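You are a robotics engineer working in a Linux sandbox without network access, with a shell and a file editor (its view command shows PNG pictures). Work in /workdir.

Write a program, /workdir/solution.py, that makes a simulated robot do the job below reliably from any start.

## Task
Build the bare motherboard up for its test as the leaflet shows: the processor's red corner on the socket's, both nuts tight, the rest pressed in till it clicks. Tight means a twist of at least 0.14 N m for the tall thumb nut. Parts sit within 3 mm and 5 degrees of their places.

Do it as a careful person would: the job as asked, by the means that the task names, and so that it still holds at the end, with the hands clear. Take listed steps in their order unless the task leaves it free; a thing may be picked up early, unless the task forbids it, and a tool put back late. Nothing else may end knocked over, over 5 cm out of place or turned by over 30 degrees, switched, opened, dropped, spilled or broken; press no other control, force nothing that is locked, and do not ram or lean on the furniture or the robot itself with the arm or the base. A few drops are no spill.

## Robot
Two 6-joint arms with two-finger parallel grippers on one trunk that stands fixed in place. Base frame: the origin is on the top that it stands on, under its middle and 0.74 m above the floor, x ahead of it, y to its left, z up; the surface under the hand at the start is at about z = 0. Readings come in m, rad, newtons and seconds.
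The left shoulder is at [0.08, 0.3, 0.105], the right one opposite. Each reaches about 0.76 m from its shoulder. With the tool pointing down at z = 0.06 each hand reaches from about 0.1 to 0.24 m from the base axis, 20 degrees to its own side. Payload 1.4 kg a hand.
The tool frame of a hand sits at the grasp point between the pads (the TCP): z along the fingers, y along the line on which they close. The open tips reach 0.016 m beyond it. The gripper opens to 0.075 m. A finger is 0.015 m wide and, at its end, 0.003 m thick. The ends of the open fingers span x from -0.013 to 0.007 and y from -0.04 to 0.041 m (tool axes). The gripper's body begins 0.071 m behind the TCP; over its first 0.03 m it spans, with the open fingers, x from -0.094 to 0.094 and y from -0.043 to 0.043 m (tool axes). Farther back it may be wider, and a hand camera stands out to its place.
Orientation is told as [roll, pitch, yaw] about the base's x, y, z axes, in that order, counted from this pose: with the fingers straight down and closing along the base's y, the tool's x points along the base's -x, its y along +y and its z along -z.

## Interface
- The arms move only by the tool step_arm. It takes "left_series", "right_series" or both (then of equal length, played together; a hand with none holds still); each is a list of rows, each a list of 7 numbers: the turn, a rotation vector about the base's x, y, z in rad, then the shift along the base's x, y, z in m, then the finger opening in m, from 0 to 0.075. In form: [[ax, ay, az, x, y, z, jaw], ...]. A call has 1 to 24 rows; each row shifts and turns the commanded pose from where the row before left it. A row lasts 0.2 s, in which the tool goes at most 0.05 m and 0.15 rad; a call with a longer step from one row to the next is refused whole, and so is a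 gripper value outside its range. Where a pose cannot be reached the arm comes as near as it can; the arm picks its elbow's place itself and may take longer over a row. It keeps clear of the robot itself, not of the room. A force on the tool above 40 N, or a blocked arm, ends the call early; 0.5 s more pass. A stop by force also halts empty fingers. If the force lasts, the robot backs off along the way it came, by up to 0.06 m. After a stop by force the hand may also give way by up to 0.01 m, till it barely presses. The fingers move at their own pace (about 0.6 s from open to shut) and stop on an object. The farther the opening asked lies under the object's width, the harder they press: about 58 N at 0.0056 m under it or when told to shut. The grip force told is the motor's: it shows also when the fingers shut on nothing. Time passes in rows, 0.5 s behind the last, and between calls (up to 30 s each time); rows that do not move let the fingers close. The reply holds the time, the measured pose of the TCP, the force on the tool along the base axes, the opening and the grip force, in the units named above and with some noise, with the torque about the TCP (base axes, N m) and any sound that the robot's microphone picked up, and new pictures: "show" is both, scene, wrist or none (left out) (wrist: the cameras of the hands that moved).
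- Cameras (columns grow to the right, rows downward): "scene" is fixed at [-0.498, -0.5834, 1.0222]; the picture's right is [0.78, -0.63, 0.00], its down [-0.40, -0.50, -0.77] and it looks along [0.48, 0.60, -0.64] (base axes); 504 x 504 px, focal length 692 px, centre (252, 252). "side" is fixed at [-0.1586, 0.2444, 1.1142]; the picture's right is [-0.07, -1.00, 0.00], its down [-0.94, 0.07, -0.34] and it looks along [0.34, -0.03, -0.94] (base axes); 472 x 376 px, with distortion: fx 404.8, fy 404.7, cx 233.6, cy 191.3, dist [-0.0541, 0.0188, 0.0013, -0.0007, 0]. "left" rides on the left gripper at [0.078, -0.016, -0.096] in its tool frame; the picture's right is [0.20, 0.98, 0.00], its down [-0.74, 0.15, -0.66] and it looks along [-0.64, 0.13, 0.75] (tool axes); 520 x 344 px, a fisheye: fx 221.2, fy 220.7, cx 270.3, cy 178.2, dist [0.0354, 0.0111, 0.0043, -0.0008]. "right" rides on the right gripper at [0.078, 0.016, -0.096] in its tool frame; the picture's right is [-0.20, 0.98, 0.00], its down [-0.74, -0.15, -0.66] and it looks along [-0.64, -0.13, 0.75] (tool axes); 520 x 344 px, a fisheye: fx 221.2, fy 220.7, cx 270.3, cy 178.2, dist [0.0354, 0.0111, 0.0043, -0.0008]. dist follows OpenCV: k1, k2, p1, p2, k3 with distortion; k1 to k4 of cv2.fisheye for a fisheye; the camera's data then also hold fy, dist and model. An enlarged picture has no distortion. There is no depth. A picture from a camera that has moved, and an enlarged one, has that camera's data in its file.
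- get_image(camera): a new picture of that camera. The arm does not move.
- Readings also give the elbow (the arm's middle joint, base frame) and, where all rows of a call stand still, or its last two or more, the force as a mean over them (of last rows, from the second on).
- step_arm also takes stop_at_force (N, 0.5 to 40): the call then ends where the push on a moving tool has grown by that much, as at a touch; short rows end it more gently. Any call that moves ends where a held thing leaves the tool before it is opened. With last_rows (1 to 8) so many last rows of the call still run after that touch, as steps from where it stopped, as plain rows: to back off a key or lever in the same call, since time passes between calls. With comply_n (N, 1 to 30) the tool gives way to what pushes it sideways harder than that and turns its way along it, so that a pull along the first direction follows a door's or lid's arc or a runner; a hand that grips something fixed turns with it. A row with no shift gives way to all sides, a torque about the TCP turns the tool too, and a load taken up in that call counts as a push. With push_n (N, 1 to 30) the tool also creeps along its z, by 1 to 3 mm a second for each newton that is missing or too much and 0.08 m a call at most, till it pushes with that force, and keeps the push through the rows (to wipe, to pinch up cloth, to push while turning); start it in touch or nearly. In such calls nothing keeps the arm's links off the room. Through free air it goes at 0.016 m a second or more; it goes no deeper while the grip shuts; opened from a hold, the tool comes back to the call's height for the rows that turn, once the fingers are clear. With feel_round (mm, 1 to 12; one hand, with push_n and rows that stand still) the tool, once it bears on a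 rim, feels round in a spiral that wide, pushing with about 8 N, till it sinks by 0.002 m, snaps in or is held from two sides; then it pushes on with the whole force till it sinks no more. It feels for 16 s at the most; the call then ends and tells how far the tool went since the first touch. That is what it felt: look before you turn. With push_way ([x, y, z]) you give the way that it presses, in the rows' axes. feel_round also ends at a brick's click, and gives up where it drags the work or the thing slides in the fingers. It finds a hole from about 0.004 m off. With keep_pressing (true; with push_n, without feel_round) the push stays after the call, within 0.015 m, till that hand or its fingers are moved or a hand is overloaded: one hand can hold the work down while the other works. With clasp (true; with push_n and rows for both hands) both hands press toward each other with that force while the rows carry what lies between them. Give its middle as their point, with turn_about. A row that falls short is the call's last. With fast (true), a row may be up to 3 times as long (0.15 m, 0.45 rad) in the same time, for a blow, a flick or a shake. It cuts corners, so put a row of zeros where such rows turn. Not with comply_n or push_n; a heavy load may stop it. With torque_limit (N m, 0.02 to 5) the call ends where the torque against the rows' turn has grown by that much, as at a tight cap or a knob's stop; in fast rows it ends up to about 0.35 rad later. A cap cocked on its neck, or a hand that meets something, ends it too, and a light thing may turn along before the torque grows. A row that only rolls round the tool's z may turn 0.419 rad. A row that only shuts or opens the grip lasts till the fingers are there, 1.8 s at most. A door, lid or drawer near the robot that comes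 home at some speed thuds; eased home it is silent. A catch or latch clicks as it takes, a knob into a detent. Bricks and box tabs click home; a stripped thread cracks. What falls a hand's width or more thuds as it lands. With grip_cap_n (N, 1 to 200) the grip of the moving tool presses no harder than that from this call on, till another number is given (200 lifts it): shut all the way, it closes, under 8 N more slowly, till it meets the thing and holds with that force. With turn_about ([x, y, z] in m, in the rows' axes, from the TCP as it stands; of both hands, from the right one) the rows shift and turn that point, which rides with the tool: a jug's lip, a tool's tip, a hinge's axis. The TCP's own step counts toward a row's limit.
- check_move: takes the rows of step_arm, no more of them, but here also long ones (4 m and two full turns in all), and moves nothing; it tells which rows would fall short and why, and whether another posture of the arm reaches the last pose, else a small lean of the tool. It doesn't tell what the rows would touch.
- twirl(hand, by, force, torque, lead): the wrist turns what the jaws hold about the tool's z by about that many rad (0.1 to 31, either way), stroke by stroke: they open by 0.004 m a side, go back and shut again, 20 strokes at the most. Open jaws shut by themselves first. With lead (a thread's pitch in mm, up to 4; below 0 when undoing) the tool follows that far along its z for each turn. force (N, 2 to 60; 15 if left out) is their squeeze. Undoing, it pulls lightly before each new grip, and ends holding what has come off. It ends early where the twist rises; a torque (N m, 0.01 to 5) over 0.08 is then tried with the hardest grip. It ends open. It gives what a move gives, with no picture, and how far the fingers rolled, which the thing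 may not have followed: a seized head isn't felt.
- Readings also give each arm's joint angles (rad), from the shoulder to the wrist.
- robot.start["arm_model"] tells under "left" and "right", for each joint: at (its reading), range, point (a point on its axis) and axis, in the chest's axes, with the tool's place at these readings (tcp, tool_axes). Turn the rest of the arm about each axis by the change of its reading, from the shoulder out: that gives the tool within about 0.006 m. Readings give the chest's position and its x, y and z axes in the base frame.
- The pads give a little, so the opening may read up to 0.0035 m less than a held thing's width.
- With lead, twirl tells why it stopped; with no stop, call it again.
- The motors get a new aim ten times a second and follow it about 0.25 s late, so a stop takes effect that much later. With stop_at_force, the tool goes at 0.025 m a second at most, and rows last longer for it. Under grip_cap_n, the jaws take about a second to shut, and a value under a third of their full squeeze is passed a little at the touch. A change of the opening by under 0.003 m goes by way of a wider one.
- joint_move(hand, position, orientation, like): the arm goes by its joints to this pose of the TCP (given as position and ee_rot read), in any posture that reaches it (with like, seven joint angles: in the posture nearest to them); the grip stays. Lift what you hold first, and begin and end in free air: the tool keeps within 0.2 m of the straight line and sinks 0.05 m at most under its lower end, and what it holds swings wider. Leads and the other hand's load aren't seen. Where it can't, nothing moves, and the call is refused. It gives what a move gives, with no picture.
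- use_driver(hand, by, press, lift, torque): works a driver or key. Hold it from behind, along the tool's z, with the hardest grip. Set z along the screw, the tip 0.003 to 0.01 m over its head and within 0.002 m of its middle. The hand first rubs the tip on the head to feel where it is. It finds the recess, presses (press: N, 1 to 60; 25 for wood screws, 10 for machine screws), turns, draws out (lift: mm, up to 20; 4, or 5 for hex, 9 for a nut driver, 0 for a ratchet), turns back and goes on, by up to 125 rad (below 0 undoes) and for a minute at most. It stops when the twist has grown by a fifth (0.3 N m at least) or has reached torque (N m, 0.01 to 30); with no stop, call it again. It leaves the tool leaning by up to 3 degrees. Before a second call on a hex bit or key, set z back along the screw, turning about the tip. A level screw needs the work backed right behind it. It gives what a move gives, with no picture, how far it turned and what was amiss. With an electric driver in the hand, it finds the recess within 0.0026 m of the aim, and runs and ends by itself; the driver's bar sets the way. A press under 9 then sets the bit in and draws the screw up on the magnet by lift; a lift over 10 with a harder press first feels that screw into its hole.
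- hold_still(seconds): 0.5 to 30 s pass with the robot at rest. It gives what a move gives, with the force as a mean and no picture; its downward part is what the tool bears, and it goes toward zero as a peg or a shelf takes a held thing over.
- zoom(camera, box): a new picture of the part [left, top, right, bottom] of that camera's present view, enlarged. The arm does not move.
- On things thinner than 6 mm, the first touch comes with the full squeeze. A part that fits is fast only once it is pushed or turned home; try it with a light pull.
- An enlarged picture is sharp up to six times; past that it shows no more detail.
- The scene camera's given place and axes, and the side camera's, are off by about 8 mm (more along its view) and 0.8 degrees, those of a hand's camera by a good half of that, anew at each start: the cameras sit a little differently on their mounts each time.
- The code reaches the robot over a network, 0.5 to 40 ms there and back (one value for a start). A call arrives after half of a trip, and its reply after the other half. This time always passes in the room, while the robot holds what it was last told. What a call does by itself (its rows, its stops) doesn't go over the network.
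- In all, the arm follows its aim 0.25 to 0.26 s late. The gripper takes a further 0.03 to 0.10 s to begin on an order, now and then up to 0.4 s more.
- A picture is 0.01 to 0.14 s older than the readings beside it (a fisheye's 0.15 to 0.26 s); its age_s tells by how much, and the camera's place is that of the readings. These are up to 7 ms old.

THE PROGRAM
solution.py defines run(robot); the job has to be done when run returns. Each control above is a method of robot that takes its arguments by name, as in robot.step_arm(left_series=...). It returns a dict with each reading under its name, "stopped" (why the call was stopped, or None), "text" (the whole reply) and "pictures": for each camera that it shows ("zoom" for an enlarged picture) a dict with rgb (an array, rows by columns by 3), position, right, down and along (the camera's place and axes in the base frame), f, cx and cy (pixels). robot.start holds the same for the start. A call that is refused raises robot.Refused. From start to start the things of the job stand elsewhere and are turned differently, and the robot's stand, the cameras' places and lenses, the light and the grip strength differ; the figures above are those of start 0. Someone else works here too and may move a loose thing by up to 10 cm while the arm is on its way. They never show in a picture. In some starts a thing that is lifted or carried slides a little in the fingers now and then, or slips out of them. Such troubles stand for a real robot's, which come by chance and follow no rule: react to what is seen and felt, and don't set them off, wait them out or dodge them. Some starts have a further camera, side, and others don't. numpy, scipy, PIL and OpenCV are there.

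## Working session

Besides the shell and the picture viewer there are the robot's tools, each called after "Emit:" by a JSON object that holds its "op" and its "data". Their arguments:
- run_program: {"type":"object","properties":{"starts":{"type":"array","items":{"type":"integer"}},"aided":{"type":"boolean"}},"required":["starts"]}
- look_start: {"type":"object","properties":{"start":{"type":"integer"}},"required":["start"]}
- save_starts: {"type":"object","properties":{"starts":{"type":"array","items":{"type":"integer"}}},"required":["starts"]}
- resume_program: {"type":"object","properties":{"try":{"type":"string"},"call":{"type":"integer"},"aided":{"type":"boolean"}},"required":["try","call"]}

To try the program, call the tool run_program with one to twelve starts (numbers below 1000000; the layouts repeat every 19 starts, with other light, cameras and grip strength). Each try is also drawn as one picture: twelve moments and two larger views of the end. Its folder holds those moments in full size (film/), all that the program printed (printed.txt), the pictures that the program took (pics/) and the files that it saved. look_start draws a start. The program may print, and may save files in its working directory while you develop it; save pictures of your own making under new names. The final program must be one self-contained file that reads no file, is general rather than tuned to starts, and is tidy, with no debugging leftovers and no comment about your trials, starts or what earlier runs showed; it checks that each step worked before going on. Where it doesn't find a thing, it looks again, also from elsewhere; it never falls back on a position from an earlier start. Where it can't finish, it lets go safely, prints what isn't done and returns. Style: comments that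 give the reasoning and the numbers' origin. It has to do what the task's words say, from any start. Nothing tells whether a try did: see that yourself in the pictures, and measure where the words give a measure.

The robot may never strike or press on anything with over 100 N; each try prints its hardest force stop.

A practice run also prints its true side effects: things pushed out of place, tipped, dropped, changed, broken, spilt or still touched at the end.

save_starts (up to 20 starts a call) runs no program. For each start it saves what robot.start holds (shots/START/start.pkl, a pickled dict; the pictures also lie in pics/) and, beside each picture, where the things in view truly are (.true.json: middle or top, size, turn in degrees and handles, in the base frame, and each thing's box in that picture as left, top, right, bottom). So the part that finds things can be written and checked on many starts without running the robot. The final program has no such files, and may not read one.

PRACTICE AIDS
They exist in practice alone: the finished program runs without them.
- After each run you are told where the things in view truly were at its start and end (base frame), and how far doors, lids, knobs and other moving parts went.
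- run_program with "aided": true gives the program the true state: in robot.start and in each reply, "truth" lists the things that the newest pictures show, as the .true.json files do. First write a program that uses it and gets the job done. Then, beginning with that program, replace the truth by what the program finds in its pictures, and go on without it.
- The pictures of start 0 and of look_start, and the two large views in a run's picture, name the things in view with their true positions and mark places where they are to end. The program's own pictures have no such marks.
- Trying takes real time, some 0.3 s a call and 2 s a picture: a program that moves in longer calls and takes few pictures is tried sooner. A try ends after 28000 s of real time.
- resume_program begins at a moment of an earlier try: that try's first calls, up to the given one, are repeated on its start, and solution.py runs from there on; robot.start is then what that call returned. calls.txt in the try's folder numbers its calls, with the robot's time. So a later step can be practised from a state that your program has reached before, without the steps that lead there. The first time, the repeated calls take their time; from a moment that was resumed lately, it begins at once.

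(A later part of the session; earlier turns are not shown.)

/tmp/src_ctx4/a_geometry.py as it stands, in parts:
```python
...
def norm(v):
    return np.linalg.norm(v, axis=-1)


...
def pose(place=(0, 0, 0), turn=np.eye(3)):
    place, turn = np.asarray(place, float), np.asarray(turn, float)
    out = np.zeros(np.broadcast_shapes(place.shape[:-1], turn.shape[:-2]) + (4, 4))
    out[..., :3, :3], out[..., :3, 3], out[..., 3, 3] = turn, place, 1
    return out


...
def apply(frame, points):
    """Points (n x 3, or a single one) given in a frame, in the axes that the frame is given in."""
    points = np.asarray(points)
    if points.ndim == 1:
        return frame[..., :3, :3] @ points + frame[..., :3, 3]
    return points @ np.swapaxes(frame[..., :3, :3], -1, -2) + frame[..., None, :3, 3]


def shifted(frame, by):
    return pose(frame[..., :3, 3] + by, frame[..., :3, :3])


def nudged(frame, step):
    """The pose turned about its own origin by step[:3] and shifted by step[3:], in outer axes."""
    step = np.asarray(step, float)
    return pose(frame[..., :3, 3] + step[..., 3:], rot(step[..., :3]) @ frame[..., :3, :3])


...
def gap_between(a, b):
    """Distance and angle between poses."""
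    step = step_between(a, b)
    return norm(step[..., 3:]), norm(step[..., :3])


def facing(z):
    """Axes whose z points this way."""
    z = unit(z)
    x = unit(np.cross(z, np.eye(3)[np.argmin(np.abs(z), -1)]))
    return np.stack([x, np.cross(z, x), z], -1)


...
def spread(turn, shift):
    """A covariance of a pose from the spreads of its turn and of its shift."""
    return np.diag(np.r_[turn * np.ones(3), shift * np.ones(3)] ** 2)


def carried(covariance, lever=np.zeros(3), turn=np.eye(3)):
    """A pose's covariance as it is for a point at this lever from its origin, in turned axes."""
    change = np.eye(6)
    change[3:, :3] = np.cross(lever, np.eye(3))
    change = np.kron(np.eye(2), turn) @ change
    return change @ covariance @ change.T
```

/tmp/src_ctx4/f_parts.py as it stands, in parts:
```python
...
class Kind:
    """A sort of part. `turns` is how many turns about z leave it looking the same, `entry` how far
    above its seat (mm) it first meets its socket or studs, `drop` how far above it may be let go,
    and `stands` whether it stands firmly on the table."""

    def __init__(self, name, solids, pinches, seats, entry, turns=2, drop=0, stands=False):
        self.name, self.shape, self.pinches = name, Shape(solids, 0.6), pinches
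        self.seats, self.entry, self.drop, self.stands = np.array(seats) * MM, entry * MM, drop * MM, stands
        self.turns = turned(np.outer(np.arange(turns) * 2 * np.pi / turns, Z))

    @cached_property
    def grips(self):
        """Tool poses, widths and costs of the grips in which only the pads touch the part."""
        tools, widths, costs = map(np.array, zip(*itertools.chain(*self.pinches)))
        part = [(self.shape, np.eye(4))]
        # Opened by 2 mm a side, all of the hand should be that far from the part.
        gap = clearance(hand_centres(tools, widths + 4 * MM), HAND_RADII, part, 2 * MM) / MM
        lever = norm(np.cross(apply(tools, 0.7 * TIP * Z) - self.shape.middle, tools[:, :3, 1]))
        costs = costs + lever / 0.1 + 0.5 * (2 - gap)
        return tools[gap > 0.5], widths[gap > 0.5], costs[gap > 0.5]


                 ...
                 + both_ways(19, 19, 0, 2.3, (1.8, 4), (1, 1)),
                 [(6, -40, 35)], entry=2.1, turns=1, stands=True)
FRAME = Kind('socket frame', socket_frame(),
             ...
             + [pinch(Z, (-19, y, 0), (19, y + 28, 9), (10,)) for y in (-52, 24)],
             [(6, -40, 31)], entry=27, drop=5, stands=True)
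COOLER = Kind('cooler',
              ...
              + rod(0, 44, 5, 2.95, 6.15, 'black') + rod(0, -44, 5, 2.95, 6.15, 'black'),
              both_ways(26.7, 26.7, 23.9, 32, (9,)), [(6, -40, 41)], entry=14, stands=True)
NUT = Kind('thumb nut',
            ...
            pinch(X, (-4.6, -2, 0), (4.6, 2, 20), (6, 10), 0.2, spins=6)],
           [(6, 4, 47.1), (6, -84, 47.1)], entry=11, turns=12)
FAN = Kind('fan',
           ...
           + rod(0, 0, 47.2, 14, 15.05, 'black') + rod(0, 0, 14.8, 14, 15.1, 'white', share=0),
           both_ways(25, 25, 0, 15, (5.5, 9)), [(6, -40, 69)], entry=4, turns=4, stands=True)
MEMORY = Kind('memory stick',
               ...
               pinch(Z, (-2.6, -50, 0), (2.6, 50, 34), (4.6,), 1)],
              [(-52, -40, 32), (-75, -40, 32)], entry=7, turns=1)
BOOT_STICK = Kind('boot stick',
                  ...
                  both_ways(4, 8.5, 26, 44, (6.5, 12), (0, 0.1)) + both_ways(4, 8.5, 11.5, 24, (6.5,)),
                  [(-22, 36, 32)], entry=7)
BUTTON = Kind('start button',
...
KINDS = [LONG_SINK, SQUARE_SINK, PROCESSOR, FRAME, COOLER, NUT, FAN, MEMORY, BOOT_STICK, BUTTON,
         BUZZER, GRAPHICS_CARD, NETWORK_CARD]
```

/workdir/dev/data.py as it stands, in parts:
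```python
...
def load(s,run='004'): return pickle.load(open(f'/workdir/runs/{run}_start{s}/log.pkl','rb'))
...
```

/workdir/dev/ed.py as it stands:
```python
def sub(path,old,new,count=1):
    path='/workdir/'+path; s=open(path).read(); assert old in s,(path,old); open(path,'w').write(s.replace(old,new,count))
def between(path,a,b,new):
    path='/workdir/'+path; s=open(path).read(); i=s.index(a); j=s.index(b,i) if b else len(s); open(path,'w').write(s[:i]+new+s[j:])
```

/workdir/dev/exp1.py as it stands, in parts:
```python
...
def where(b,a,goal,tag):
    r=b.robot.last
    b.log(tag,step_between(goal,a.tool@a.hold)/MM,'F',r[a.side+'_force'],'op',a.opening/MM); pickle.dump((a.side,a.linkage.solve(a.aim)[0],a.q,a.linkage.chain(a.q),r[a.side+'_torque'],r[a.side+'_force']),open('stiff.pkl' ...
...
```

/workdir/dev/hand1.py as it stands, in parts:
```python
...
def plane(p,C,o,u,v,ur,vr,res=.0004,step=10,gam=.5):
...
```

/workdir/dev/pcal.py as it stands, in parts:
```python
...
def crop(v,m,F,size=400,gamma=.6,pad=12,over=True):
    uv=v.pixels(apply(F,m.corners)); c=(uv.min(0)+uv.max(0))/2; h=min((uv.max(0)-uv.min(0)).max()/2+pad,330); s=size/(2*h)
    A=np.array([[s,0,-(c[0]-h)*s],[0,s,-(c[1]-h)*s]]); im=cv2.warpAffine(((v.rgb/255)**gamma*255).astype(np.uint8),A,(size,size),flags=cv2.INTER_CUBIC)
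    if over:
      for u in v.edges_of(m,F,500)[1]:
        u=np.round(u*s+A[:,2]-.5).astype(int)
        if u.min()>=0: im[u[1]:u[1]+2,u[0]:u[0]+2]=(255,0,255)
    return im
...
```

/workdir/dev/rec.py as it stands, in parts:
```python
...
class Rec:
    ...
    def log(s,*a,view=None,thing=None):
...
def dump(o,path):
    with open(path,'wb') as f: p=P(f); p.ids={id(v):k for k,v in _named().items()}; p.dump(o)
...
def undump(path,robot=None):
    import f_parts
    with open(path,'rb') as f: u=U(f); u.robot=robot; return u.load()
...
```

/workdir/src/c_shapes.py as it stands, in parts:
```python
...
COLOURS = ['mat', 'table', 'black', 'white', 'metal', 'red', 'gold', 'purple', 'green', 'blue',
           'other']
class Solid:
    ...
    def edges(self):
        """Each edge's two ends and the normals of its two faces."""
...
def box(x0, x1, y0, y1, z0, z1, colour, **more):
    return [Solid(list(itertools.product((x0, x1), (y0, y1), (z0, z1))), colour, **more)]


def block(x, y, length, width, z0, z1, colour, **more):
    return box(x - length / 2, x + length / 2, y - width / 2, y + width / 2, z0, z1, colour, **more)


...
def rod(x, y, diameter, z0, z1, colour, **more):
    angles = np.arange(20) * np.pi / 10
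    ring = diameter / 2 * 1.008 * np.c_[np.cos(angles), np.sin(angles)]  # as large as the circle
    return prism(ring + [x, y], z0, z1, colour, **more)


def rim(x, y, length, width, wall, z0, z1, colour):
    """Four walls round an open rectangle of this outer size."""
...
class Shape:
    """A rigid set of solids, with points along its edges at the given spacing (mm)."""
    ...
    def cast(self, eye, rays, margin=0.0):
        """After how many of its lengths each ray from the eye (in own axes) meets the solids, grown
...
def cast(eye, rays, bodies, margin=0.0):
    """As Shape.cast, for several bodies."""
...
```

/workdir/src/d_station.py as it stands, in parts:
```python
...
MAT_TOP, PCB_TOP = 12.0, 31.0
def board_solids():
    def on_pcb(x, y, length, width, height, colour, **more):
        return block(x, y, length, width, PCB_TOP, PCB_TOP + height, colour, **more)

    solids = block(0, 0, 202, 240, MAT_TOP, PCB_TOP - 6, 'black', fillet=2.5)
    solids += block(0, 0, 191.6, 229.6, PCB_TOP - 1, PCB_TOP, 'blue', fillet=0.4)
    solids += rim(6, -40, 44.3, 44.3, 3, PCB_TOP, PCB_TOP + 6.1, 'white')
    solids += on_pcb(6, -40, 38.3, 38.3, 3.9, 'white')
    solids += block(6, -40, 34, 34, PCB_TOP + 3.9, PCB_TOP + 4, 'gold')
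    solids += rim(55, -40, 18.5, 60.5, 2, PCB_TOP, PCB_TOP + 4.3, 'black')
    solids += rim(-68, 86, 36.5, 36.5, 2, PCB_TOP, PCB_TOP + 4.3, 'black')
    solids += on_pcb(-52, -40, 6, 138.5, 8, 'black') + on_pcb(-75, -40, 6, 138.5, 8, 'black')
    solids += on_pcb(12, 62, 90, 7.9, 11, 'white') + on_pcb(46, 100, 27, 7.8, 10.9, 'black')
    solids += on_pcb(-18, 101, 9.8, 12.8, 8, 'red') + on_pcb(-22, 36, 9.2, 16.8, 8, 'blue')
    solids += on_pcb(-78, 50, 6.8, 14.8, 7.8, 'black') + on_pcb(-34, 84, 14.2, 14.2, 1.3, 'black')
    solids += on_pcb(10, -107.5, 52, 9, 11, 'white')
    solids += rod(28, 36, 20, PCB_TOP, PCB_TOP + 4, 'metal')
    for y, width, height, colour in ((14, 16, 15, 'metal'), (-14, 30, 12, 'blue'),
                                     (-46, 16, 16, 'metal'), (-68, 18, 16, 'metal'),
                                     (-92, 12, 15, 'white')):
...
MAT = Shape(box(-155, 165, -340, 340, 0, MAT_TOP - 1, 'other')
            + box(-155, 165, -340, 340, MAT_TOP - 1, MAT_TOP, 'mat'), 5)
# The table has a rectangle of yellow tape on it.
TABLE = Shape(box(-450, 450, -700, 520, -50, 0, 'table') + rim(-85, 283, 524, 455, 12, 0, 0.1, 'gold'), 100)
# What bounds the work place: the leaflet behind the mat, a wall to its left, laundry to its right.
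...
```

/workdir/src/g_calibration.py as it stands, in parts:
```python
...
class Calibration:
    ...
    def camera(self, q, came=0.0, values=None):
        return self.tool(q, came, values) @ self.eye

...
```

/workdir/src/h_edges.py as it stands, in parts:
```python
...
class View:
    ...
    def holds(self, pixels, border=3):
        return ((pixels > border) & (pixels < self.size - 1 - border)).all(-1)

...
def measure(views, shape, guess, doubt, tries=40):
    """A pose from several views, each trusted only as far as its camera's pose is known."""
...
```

```bash
cd /workdir && cat > src/i_search.py <<'E'
from h_edges import *


# ---------------------------------------------------------------------------------------------
# Finding: poses are sought at which a shape's colours explain the pictures better than what is
# known to be there. The best of them are then measured by their edges.
# ---------------------------------------------------------------------------------------------

# A pixel's tone is the brightness, red less green, and blue less green of log(value + 12).
# For each of COLOURS: its usual tone and the spread about it, read from pictures.
TONES = np.array([(4.53, -0.265, -0.16, 0.20, 0.03, 0.025), (5.10, 0.03, -0.11, 0.22, 0.025, 0.025),
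                  (3.55, 0.00, -0.05, 0.45, 0.06, 0.05), (4.90, 0.02, -0.13, 0.35, 0.04, 0.05),
                  (4.55, -0.05, -0.11, 0.50, 0.11, 0.05), (4.10, 0.95, -0.14, 0.40, 0.30, 0.08),
                  (4.30, 0.20, -1.00, 0.45, 0.10, 0.25), (3.75, 0.33, 0.60, 0.45, 0.13, 0.20),
                  (4.25, -0.38, -0.32, 0.30, 0.11, 0.07), (4.43, -0.28, 0.26, 0.25, 0.11, 0.11)],
                 np.float32)


def sunflower(count):
    """Evenly spread points: shares from 0 to 1, each with a direction in the plane."""
    angles = np.arange(count) * np.pi * (3 - np.sqrt(5))
    return (np.arange(count)[:, None] + 0.5) / count, np.c_[np.cos(angles), np.sin(angles)]


@lru_cache(None)
def looks(shape, count=64):
    """Ways all round a shape, and for each the points that show, their colours and their area."""
    share, round_about = sunflower(150)
    ways = np.c_[2 * np.sqrt(share * (1 - share)) * round_about, 1 - 2 * share]
    share, round_about = sunflower(12 * count)
    points, colours, areas = [], [], []
    for axes in facing(ways):
        eye = shape.middle + 20 * shape.radius * axes[:, 2]
        rays = shape.middle - eye + shape.radius * np.sqrt(share) * round_about @ axes[:, :2].T
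        reach, colour = shape.cast(eye, rays)
        hits = np.flatnonzero(colour >= 0)
        some = hits[np.linspace(0, len(hits) - 1, count).astype(int)]
        points.append(eye + reach[some, None] * rays[some])
        colours.append(colour[some])
        areas.append(np.pi * shape.radius ** 2 * len(hits) / len(rays))
    return ways, np.array(points, np.float32), np.array(colours), np.array(areas)


class Evidence:
    """A view at half its size. For each pixel: the log likelihood of each colour (`fits`) and of
    what is known to be there (`known`), and how far off that is."""

    def __init__(self, view):
        self.view = view
        small = cv2.resize(view.rgb, None, fx=0.5, fy=0.5, interpolation=cv2.INTER_AREA)
        red, green, blue = np.moveaxis(np.log(small + np.float32(12)), -1, 0)
        tones = np.stack([(red + green + blue) / 3, red - green, blue - green], -1)
        self.depth = np.full(red.shape, np.inf)
        colour = self.paint(view.blockers)
        # Mat and table tell this picture's exposure and colour cast.
        plain = np.isin(colour, (0, 1))
        if plain.mean() > 0.05:
            tones -= np.clip(np.median(tones[plain] - TONES[colour[plain], :3], 0),
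                             (-0.6, -0.08, -0.08), (0.6, 0.08, 0.08))
        # Student's law, since shadows and glare are common, over a floor for what is none of these.
        off = (tones[..., None, :] - TONES[:, :3]) / TONES[:, 3:]
        fits = np.log((1 + dot(off, off) / 5) ** -4 / TONES[:, 3:].prod(1) + 1)
        self.fits = np.dstack([fits, fits.max(-1)]).astype(np.float16)
        self.known = np.zeros(red.shape, np.float32)
        self.explain(colour)

    def rays(self):
        pixels = 2 * np.stack(np.indices(self.depth.shape)[::-1], -1).reshape(-1, 2) + 0.5
        return np.c_[(pixels - self.view.centre) / self.view.f, np.ones(len(pixels))] @ self.view.camera[:3, :3].T

    def paint(self, bodies):
        depth, colour = (a.reshape(self.depth.shape) for a in cast(self.view.eye, self.rays(), bodies))
        colour[depth > self.depth] = -1
        self.depth = np.minimum(depth, self.depth)
        return colour

    def explain(self, colour):
        """Counts these colours as known, also a little beside where they are expected."""
        for k in np.unique(colour[colour >= 0]):
            near = cv2.dilate(np.uint8(colour == k), np.ones((3, 3))) > 0
            self.known[near] = np.maximum(self.known, self.fits[..., k])[near]

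    def weigh(self, shape, frames):
        """For each pose: the log odds for it times its area, and how well this view shows it."""
        ways, points, colours, areas = looks(shape)
        view, result = self.view, np.zeros((2, len(frames)))
        centres = apply(frames, shape.middle)
        sharp = np.minimum(view.f * max(MM, shape.radius / 60) / norm(centres - view.eye), 1) ** 2
        some = np.flatnonzero(view.holds(view.pixels(centres), -30) & (sharp > 0.2))
        way = np.argmax(np.einsum('nij,ni->nj', frames[some, :3, :3], view.eye - centres[some]) @ ways.T, 1)
        x, y, z = np.moveaxis(apply(np.float32(inv(view.camera) @ frames[some]), points[way]), -1, 0)
        column, row = (np.int32((view.f * along / np.maximum(z, 0.01) + centre + 0.5) / 2)
                       for along, centre in zip((x, y), view.centre.tolist()))
        height, width = self.depth.shape
        shows = (row > 0) & (row < height) & (column > 0) & (column < width)
        pixel = (row * width + column) * shows
        shows &= z < self.depth.ravel()[pixel] + 3 * MM
        odds = self.fits.ravel()[pixel * len(COLOURS) + colours[way]] - self.known.ravel()[pixel]
        result[:, some] = sharp[some] * [(np.clip(odds, -3, 3) * shows).mean(1) * areas[way], shows.mean(1)]
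        return result

    def clues(self, shape):
        """The rays of the pixels whose surroundings speak for the shape's colours, and how much."""
        shares = np.bincount(looks(shape)[2].ravel(), minlength=len(COLOURS))
        odds = sum(np.sqrt(shares[k] / shares.sum()) * np.clip(self.fits[..., k] - self.known - 1, 0, 2)
                   for k in np.flatnonzero(shares))
        strength = (cv2.blur(odds, (3, 3)) ** 2).ravel()
        return self.rays()[strength > 0.1], strength[strength > 0.1]


def support(evidence, shape, frames):
    odds, shown = sum(each.weigh(shape, frames) for each in evidence)
    return odds / (shown + 0.5)


def ground(points):
    """The height of the table, the mat or the board under these points."""
    on_mat, on_board = ((np.abs(points - shape.middle) < shape.half)[..., :2].all(-1) for shape in (MAT, BOARD))
    return np.where(on_board, PCB_TOP - 6, MAT_TOP * on_mat) * MM


def grounded(shape, frames, dropped):
    """The poses lifted out of the ground; those marked as dropped are also let down onto it."""
    points = apply(frames, shape.edge_points[:48])
    rise = (ground(points) - points[..., 2]).max(-1)
    return shifted(frames, np.where(dropped, rise, np.maximum(rise, 0))[:, None] * Z)


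def climb(evidence, shape, frames, counts, random, loose=True):
    """Lets each pose try random steps, ever smaller, and keeps ever fewer of the best."""
    for size, count in zip(np.geomspace(0.45, 0.05, len(counts)), counts):
        steps = random.normal(size=(5, len(frames), 6)) * size * random.random((5, len(frames), 1))
        level = (random.random(steps.shape[:2]) < 0.5) | (not loose)
        steps[level] *= (0, 0, 1.5, 1, 1, 0)
        steps[0], level[0] = 0, False
        steps[..., 3:] *= 0.7 * shape.radius
        tried = (nudged(frames @ pose(shape.middle), steps) @ pose(-shape.middle)).reshape(-1, 4, 4)
        tried = grounded(shape, tried, level.ravel()) if loose else tried
        scores = support(evidence, shape, tried).reshape(5, -1)
        best = np.argsort(-scores.max(0))[:count]
        frames, scores = tried.reshape(5, -1, 4, 4)[scores.argmax(0)[best], best], scores.max(0)[best]
    return frames, scores


SIDES = pose(turn=Rotation.create_group('O').as_matrix())  # the 24 ways to lay down a box


def candidates(evidence, kind, random):
    """A few unlike poses of a loose part that its colours speak for."""
    shape, count = kind.shape, 4000
    clues = [each.clues(shape) for each in evidence]
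    eyes = np.concatenate([0 * rays + each.view.eye for each, (rays, _) in zip(evidence, clues)])
    rays, strength = map(np.concatenate, zip(*clues))
    strength *= rays[:, 2] < -0.3
    if not strength.any():
        return []
    chosen = random.choice(len(rays), count, p=strength / strength.sum())
    places = eyes[chosen] + rays[chosen] * ((random.uniform(0.005, 0.045, count) - eyes[chosen, 2]) / rays[chosen, 2])[:, None]
    sides = np.where(random.random((count, 1, 1)) < 0.3, np.eye(4), SIDES[random.integers(24, size=count)])
    frames = pose(places, rot(np.outer(random.uniform(0, 2 * np.pi, count), Z))) @ sides @ pose(-shape.middle)
    frames = grounded(shape, frames, True)
    frames = frames[np.argsort(-support(evidence, shape, frames))[:300]]
    frames = climb(evidence, shape, frames, (200, 120, 80, 50, 30, 20, 10, 10), random)[0]
    # Colours hardly tell one side from another, so the best pose is tried on all of its sides.
    frames = np.r_[frames, frames[0] @ pose(shape.middle) @ SIDES @ pose(-shape.middle)]
    frames, scores = climb(evidence, shape, frames, [len(frames)] * 20, random)
    unlike = []
    for frame in frames[scores > 0.6 * max(scores[0], 0)]:
        if all(gap_between(frame @ kind.turns, other)[1].min() > 0.35 for other in unlike):
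            unlike.append(frame)
    return unlike[:12]


def best_fit(evidence, shape, guesses, doubt):
    """The guess that edges and colours bear out best, as measured: pose, covariance, and its worth
    from 0 to about 1."""
    fits = []
    for guess in guesses:
        shown = np.array([each.weigh(shape, guess[None])[1, 0] * each.view.f / norm(each.view.eye - guess[:3, 3])
                          for each in evidence])
        views = [evidence[k].view for k in np.argsort(-shown)[:3] if shown[k] > 0.4 * shown.max()]
        if views:
            frame, left, qualities = measure(views, shape, guess, carried(doubt, -guess[:3, :3] @ shape.middle))
            fits.append((frame, left, qualities.mean()))
    if not fits:
        return None, None, 0.0
    frames, doubts, qualities = map(np.array, zip(*fits))
    odds = support(evidence, shape, frames) / looks(shape)[3].mean()
    best = np.argmax(qualities + 0.2 * odds)
    best_fit.last = np.c_[qualities, odds], best, frames
    return frames[best], doubts[best], qualities[best]
E
cat > dev/tfind.py <<'E'
import sys; sys.path.insert(0,'/workdir/dev')
from rec import *
from i_search import *
np.set_printoptions(precision=2,suppress=True,linewidth=170)
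def err(K,F,T):
    c=[(norm(apply(F,K.shape.middle)-t['at'])/MM,gap_between(F@K.turns,G)[1].min()/DEG,q) for k,G,q,t in T if k is K]
    return min(c) if c else (-1,-1,-1)
if __name__=='__main__':
  for st in map(int,sys.argv[1:]):
    V,close,T=undump('/workdir/dev/views%d.pkl'%st); t0=time.time(); E=[Evidence(v) for v in V]; t1=time.time(); rng=np.random.default_rng(0); out=[]
    for K in sorted(KINDS,key=lambda k:-looks(k.shape)[3].mean()):
        for _ in K.seats:
            F,D,q=best_fit(E,K.shape,candidates(E,K,rng),spread(.1,.002))
            if F is None: out.append(K.name+' NONE'); continue
            e=err(K,F,T); out.append('%s q%.2f o%.1f %.0fmm %.0f°%s'%(K.name[:6],q,best_fit.last[0][best_fit.last[1],1],e[0],e[1],'!!' if e[0]>4 or e[1]>12 else ''))
            for x in E: x.explain(x.paint([(K.shape,F)]))
    print(st,'%.0f %.0f'%(t1-t0,time.time()-t1),'; '.join(out))
E
OMP_NUM_THREADS=1 python3 dev/tfind.py 3 0
```

```text
3 2 8 graphi q0.95 o3.0 1mm 1°; cooler q0.47 o1.3 634mm 95°!!; socket q0.92 o3.3 2mm 0°; memory q0.51 o1.4 571mm 94°!!; memory q0.31 o1.6 508mm 157°!!; networ q0.73 o1.0 4mm 177°!!; fan q0.92 o1.9 3mm 180°!!; long h q0.72 o1.2 5mm 10°!!; square q0.87 o1.6 1mm 0°; proces q0.76 o1.3 268mm 2°!!; boot s q0.97 o1.5 1mm 4°; thumb  q0.90 o1.8 1mm 7°; thumb  q0.91 o1.5 2mm 7°; start  q0.69 o1.4 445mm 136°!!; buzzer q0.70 o1.9 540mm 114°!!
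0 2 8 graphi q0.87 o2.2 1mm 1°; cooler q0.91 o2.4 1mm 0°; socket q0.90 o2.9 0mm 0°; memory q0.41 o2.5 514mm 168°!!; memory q0.34 o2.0 651mm 144°!!; networ q0.86 o2.5 1mm 0°; fan q0.91 o2.5 0mm 0°; long h q0.73 o2.0 4mm 11°!!; square q0.87 o1.8 1mm 176°!!; proces q0.00 o2.4 182mm 92°!!; boot s q0.86 o1.4 3mm 4°; thumb  q0.94 o2.3 1mm 12°!!; thumb  q0.92 o1.4 2mm 1°; start  q0.92 o2.1 0mm 1°; buzzer q0.34 o2.7 291mm 110°!!
```

```bash
cd /workdir && cat > dev/evshow.py <<'E'
import sys; sys.path.insert(0,'/workdir/dev')
from rec import *
from i_search import *
PAL=np.array([(0,160,120),(255,255,255),(40,40,255),(255,200,200),(0,255,255),(255,0,0),(255,220,0),(200,0,255),(0,255,0),(255,128,0),(0,0,0)])
def ev(e):
    im=((cv2.resize(e.view.rgb,e.depth.shape[::-1],interpolation=3)/255)**.7*255).astype(np.uint8); g=im.mean(-1,keepdims=True)*.45+0*im
    o=np.clip(e.fits[...,-1]-e.known-1,0,2)[...,None]/2
    return np.hstack([im,(g*(1-o)+o*PAL[e.fits.argmax(-1)]).astype(np.uint8)])
def show(E,cols=3):
    ims=[ev(e) for e in E]; ims+=[0*ims[0]]*(-len(ims)%cols)
    cv2.imwrite('/tmp/m.png',np.vstack([np.hstack(ims[k:k+cols]) for k in range(0,len(ims),cols)])[...,::-1])
if __name__=='__main__':
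    V,close,T=undump('/workdir/dev/views%s.pkl'%sys.argv[1]); show([Evidence(V[int(k)]) for k in sys.argv[2:]])
E
OMP_NUM_THREADS=1 python3 dev/evshow.py 3 0 1 3 4 6 7 8 9 10 11 12 13
```

```text
(no output)
```

View /tmp/m.png

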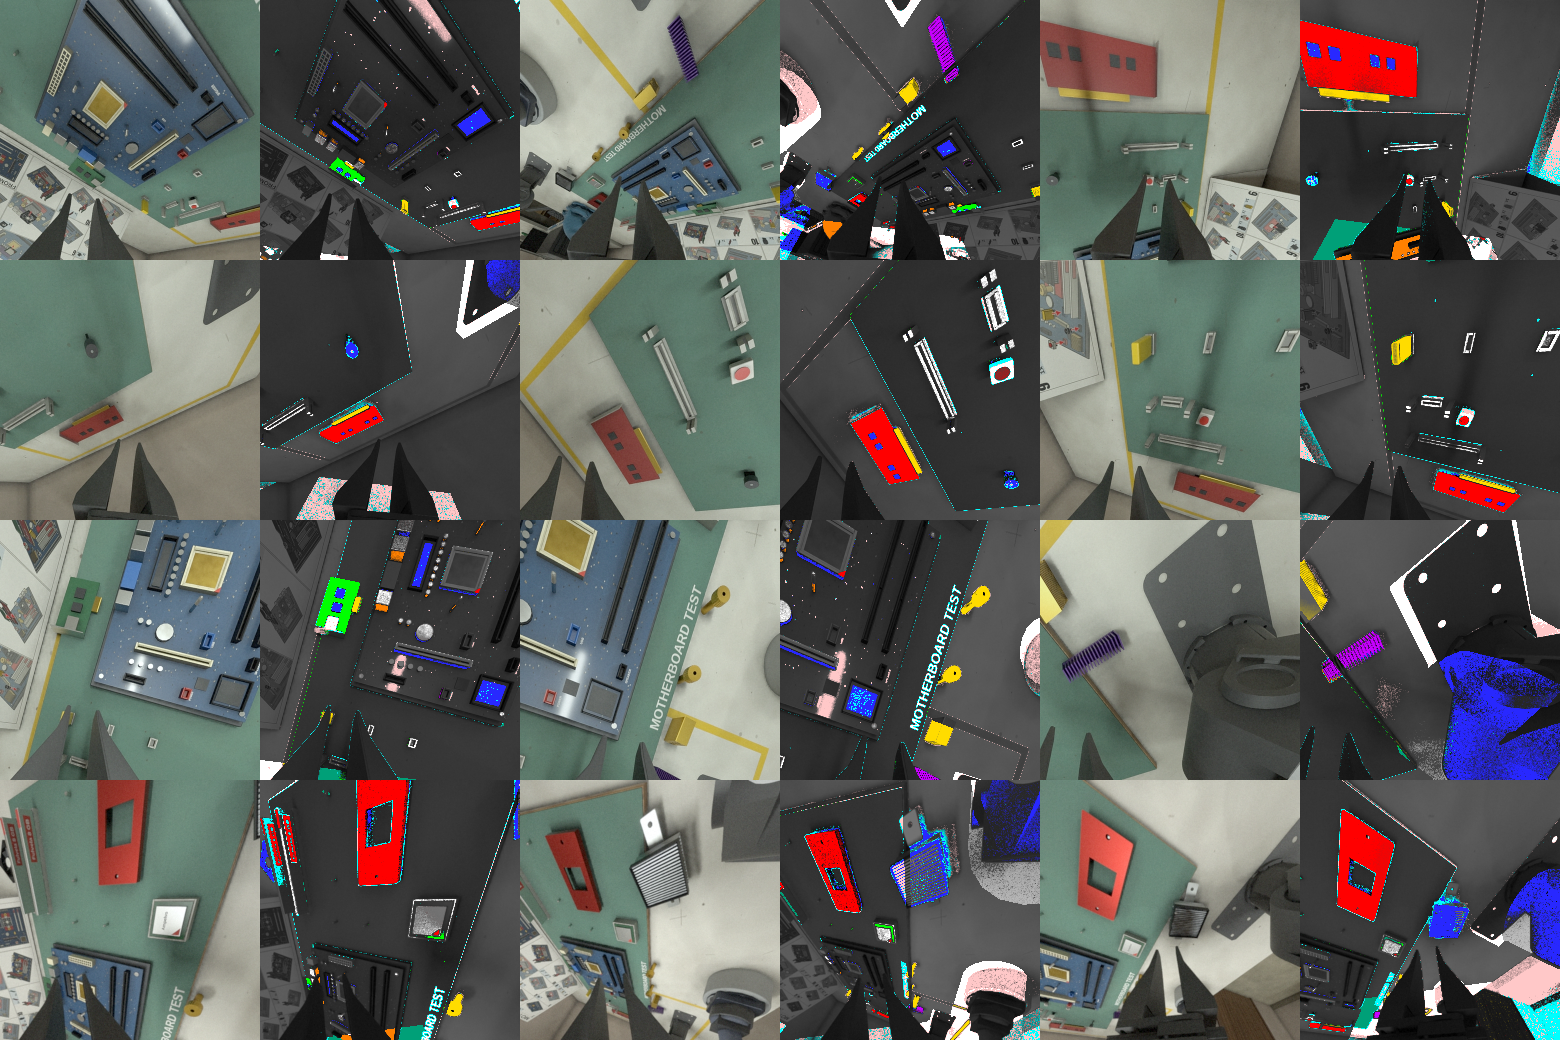

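```bash
cd /workdir && python3 - <<'E'
import sys; sys.path.insert(0,'dev')
from ed import *
between('src/e_hand.py',"PALM = ","\n\n@lru_cache",'''PALM = Shape(box(-94, 9, -50, 50, -85, -44, 'other'), 50)
WRIST = Shape(rod(-44, 0, 62, -200, -85, 'other') + box(-20, 80, -18, 18, -120, -100, 'other')
              + box(74, 102, -28, 28, -120, -90, 'other'), 50)
LINK = Shape(rod(0, 0, 96, -45, 290, 'other'), 50)
MOTOR = Shape(rod(0, 0, 80, -38, 100, 'other'), 50)
FOOT = Shape(rod(0, 0, 92, -90, -45, 'other') + rod(0, 0, 124, -45, 40, 'other')
             + block(0, 0, 74, 202, -105, -90, 'other'), 50)
MAST = Shape(rod(0, 0, 104, 0, 110, 'other') + rod(-10, 0, 70, 110, 700, 'other'), 50)
''')
between('src/d_station.py',"    solids += rim(55","    solids += on_pcb(-52",'''    for x, y, length, width in ((55, -40, 18.5, 60.5), (-68, 86, 36.5, 36.5)):
        solids += rim(x, y, length, width, 2, PCB_TOP, PCB_TOP + 4.3, 'black')
        solids += on_pcb(x, y, length - 4, width - 4, 1.3, 'black', share=0)
''')
sub('src/d_station.py',"""MAT_TOP, 'mat'), 5)
# The table has a rectangle of yellow tape on it.
""","""MAT_TOP, 'mat')
            + box(-151, -135, -98, 98, MAT_TOP, MAT_TOP + 0.1, 'metal', share=0), 5)
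""")
sub('src/d_station.py',"MAT = ","# The mat bears pale lettering, the table a rectangle of yellow tape.\nMAT = ")
sub('src/i_search.py',"""        fits = np.log((1 + dot(off, off) / 5) ** -4 / TONES[:, 3:].prod(1) + 1)
""","""        fits = (1 + dot(off, off) / 5) ** -4 / TONES[:, 3:].prod(1)
        fits[..., COLOURS.index('metal')] += 0.3 * fits[..., :2].sum(-1)  # it mirrors mat and table
        fits = np.log(fits + 1)
""")
sub('src/f_parts.py','''    and `stands` whether it stands firmly on the table."""
''','''    and `stands` whether it stands firmly on the table. `holders` are its places on the mat."""
''')
sub('src/f_parts.py',"stands=False):","stands=False, holders=()):")
sub('src/f_parts.py',"""turns, Z))
""","""turns, Z))
        self.holders = np.array(holders) * MM
""")
sub('src/f_parts.py',"entry=2.1, turns=1, stands=True)","entry=2.1, turns=1, stands=True, holders=[(-115, -178, 24)])")
sub('src/f_parts.py',"[(6, -40, 31)], entry=27, drop=5, stands=True)","[(6, -40, 31.2)], entry=24.3, drop=5, stands=True, holders=[(-47, -268, 18.5)])")
sub('src/f_parts.py',"(9,)), [(6, -40, 41)], entry=14, stands=True)","(9,)),\n              [(6, -40, 40.6)], entry=12, stands=True, holders=[(30, -268, 12)])")
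sub('src/f_parts.py',"[(6, 4, 47.1), (6, -84, 47.1)], entry=11, turns=12)","[(6, 4, 50.5), (6, -84, 50.5)], entry=5, turns=12)  # where its thread begins to bear")
sub('src/f_parts.py',"[(6, -40, 69)]","[(6, -40, 68.5)]")
sub('src/f_parts.py',"[(-52, -40, 32), (-75, -40, 32)], entry=7, turns=1)","[(-52, -40, 32.8), (-75, -40, 32.8)], entry=6.2, turns=1,\n              holders=[(97, -245, 14), (139, -245, 14)])")
sub('src/f_parts.py',"[(-22, 36, 32)], entry=7)","[(-22, 36, 32)], entry=7, holders=[(115.3, 172.3, 13)])")
between('dev/tfind.py',"    for K in sorted","    print(st",'''    left=[K for K in sorted(KINDS,key=lambda k:-looks(k.shape)[3].mean()) for _ in K.seats]
    def rep(K,F,q,tag=''):
        e=err(K,F,T); out.append('%s%s q%.2f o%.1f'%(tag,K.name[:4],q,best_fit.last[0][best_fit.last[1],1])+(' %.0fmm %.0f° r%.1f!!'%e if e[0]>4 or e[1]>16 else ''))
    for K in KINDS:
        for h in K.holders:
            F,D,q=best_fit(E,K.shape,pose(h,rot(np.outer(np.arange(4)*np.pi/2,Z))),spread(.02,.0007)); rep(K,F,q,'H')
            if q>.6:
                left.remove(K)
                for x in E: x.explain(x.paint([(K.shape,F)]))
    for K in left:
            F,D,q=best_fit(E,K.shape,candidates(E,K,rng),spread(.1,.002))
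            if F is None: out.append(K.name+' NONE'); continue
            rep(K,F,q)
            for x in E: x.explain(x.paint([(K.shape,F)]))
''')
E
export OMP_NUM_THREADS=1; (python3 dev/tfind.py 0 1 2 3 5 6 7 > /tmp/o1 2>&1 &  python3 dev/tfind.py 8 10 11 12 13 17 >/tmp/o2 2>&1; wait); cat /tmp/o1 /tmp/o2
```

```text
0 2 7 Hproc q0.91 o0.0; Hsock q0.88 o3.0; Hcool q0.91 o2.5; Hmemo q0.95 o0.2; Hmemo q0.96 o0.5; Hboot q0.95 o1.7; grap q0.87 o2.2; netw q0.86 o2.5; fan q0.94 o2.4 1mm 179° r0.9!!; long q0.86 o1.8; squa q0.85 o1.8 4mm 177° r0.8!!; thum q0.94 o2.3; thum q0.92 o1.4; star q0.31 o1.8 314mm 121° r0.9!!; buzz q0.82 o1.5
1 2 6 Hproc q0.93 o-0.2; Hsock q0.88 o3.1; Hcool q0.89 o2.2; Hmemo q0.88 o0.0; Hmemo q0.87 o0.5; Hboot q0.92 o1.4; grap q0.87 o2.3; netw q0.80 o2.2; fan q0.85 o2.4; long q0.83 o1.7; squa q0.89 o2.4; thum q0.96 o2.0; thum q0.87 o1.4; star q0.36 o1.6 1068mm 143° r0.8!!; buzz q0.41 o1.7 578mm 92° r0.9!!
2 2 6 Hproc q0.87 o-0.1; Hsock q0.95 o3.0; Hcool q0.90 o2.1; Hmemo q0.93 o0.1; Hmemo q0.92 o0.4; Hboot q0.93 o1.7; grap q0.91 o2.4; netw q0.47 o1.0 593mm 118° r0.8!!; fan q0.86 o2.5 2mm 180° r0.8!!; long q0.88 o1.6; squa q0.88 o1.8 2mm 179° r0.7!!; thum q0.81 o2.2; thum q0.95 o1.5; star q0.24 o1.8 779mm 91° r0.9!!; buzz q0.49 o1.4 491mm 167° r0.9!!
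3 2 6 Hproc q0.89 o-0.4; Hsock q0.92 o3.3; Hcool q0.21 o-1.5 208mm 22° r0.8!!; Hmemo q0.89 o-0.1; Hmemo q0.88 o0.6; Hboot q0.97 o1.6; grap q0.95 o3.0; cool q0.84 o1.2; netw q0.87 o1.7; fan q0.92 o2.1 3mm 179° r0.8!!; long q0.75 o1.3; squa q0.87 o1.6; thum q0.90 o1.9; thum q0.91 o1.4; star q0.94 o1.8; buzz q0.95 o1.5
5 2 8 Hproc q0.95 o-0.0; Hsock q0.93 o3.1; Hcool q0.24 o-1.4 184mm 74° r0.9!!; Hmemo q0.92 o0.1; Hmemo q0.91 o0.5; Hboot q0.98 o1.1; grap q0.93 o2.6; cool q0.13 o2.5 700mm 145° r0.9!!; netw q0.93 o3.4; fan q0.89 o2.0; long q0.92 o1.7; squa q0.87 o1.6; thum q0.96 o1.3; thum q0.96 o0.8; star q0.28 o2.0 696mm 109° r0.9!!; buzz q0.69 o1.7 545mm 122° r0.9!!
6 2 6 Hproc q0.93 o-0.0; Hsock q0.93 o3.2; Hcool q0.85 o2.5; Hmemo q0.87 o0.2; Hmemo q0.93 o0.4; Hboot q0.90 o1.4; grap q0.93 o2.6; netw q0.33 o0.9 358mm 154° r0.9!!; fan q0.89 o2.6; long q0.60 o0.9; squa q0.88 o2.0; thum q0.95 o1.2; thum q0.92 o1.1; star q0.34 o1.3 369mm 163° r0.8!!; buzz q0.89 o1.6 2mm 33° r0.9!!
7 2 7 Hproc q0.91 o-0.8; Hsock q0.95 o2.9; Hcool q0.89 o2.4; Hmemo q0.89 o0.5; Hmemo q0.92 o0.2; Hboot q0.94 o1.5; grap q0.93 o2.8; netw q0.88 o2.2; fan q0.53 o2.3 450mm 88° r0.9!!; long q0.78 o1.5 0mm 180° r0.7!!; squa q0.84 o2.2 1mm 177° r0.8!!; thum q0.95 o1.8; thum q0.95 o1.7; star q0.21 o1.8 320mm 101° r0.8!!; buzz q0.48 o2.6 663mm 88° r0.9!!
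8 2 7 Hproc q0.91 o0.1; Hsock q0.94 o3.2; Hcool q0.88 o2.7; Hmemo q0.91 o0.4; Hmemo q0.88 o0.6; Hboot q0.90 o1.5; grap q0.88 o2.3; netw q0.86 o1.8; fan q0.69 o1.7 306mm 86° r0.9!!; long q0.75 o1.9 2mm 176° r0.8!!; squa q0.89 o2.3; thum q0.94 o2.1; thum q0.93 o1.2; star q0.50 o1.6 281mm 116° r0.9!!; buzz q0.57 o2.5 692mm 87° r0.9!!
10 2 7 Hproc q0.91 o-0.2; Hsock q0.92 o3.0; Hcool q0.89 o2.4; Hmemo q0.85 o0.1; Hmemo q0.88 o0.5; Hboot q0.95 o1.5; grap q0.93 o2.6; netw q0.92 o1.4; fan q0.95 o2.3 2mm 180° r0.9!!; long q0.85 o1.9; squa q0.86 o2.0; thum q0.94 o2.0; thum q0.95 o1.9; star q0.94 o1.9; buzz q0.65 o1.4
11 2 8 Hproc q0.93 o-0.3; Hsock q0.92 o2.9; Hcool q0.85 o2.4; Hmemo q0.90 o0.3; Hmemo q0.90 o0.5; Hboot q0.96 o1.4; grap q0.81 o0.5 1057mm 173° r0.9!!; netw q0.88 o3.8; fan q0.60 o2.2 534mm 161° r0.9!!; long q0.88 o1.2 1mm 180° r0.9!!; squa q0.83 o2.3 2mm 174° r0.8!!; thum q0.48 o1.0 402mm 94° r0.9!!; thum q0.95 o1.3; star q0.22 o1.6 379mm 117° r0.8!!; buzz q0.55 o2.9 211mm 105° r0.9!!
12 2 7 Hproc q0.87 o-0.2; Hsock q0.81 o2.7; Hcool q0.85 o2.0; Hmemo q0.91 o0.3; Hmemo q0.89 o0.5; Hboot q0.93 o1.7; grap q0.87 o2.1; netw q0.22 o1.1 632mm 137° r0.7!!; fan q0.90 o2.2 4mm 180° r0.9!!; long q0.79 o1.4 8mm 2° r0.8!!; squa q0.76 o2.2; thum q0.91 o1.7; thum q0.87 o1.0; star q0.84 o2.1; buzz q0.70 o1.6
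13 2 6 Hproc q0.89 o-0.5; Hsock q0.92 o2.8; Hcool q0.87 o2.5; Hmemo q0.85 o0.2; Hmemo q0.88 o0.2; Hboot q0.93 o1.3; grap q0.93 o2.4; netw q0.86 o2.5; fan q0.89 o2.4 1mm 178° r0.8!!; long q0.92 o1.6; squa q0.88 o1.9; thum q0.92 o1.8; thum q0.91 o1.6; star q0.88 o1.9; buzz q0.54 o1.6 1018mm 82° r0.8!!
17 2 6 Hproc q0.90 o0.5; Hsock q0.91 o2.5; Hcool q0.89 o2.2; Hmemo q0.90 o0.3; Hmemo q0.94 o0.1; Hboot q0.95 o1.8; grap q0.94 o3.2; netw q0.86 o2.4; fan q0.89 o2.4 1mm 180° r0.8!!; long q0.83 o1.6; squa q0.85 o1.9; thum q0.95 o1.8; thum q0.96 o1.7; star q0.95 o2.2; buzz q0.92 o1.1 637mm 152° r0.9!!
```

```bash
cd /workdir && python3 - <<'E'
import sys; sys.path.insert(0,'dev')
from ed import *
sub('dev/tfind.py',"            rep(K,F,q)\n","""            rep(K,F,q)
            if err(K,F,T)[0]>15:
                from pcal import crop
                e=max(E,key=lambda e:e.weigh(K.shape,F[None])[0,0]); im=crop(e.view,K.shape,F,200,pad=60); cv2.putText(im,'%d %s %s'%(st,K.name[:4],(F[:3,3]*1e3).astype(int)),(0,12),0,.4,(255,0,0)); ims.append(im)
""")
sub('dev/tfind.py',"  for st in","  ims=[]\n  for st in")
open('dev/tfind.py','a').write("  pickle.dump(ims,open('/tmp/ims%s.pkl'%sys.argv[1],'wb'))\n")
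open('dev/tf.sh','w').write('''cd /workdir; export OMP_NUM_THREADS=1; (python3 dev/tfind.py 0 1 2 3 5 6 7 > /tmp/o1 2>&1 &  python3 dev/tfind.py 8 10 11 12 13 17 >/tmp/o2 2>&1; wait)
python3 -c "
import pickle,numpy as np,cv2
ims=sum((pickle.load(open('/tmp/ims%d.pkl'%k,'rb')) for k in (0,8)),[])
if ims: ims+=[0*ims[0]]*(-len(ims)%7); cv2.imwrite('/tmp/m.png',np.vstack([np.hstack(ims[k:k+7]) for k in range(0,len(ims),7)])[...,::-1])"
''')
E
bash dev/tf.sh
```

```text
(no output)
```

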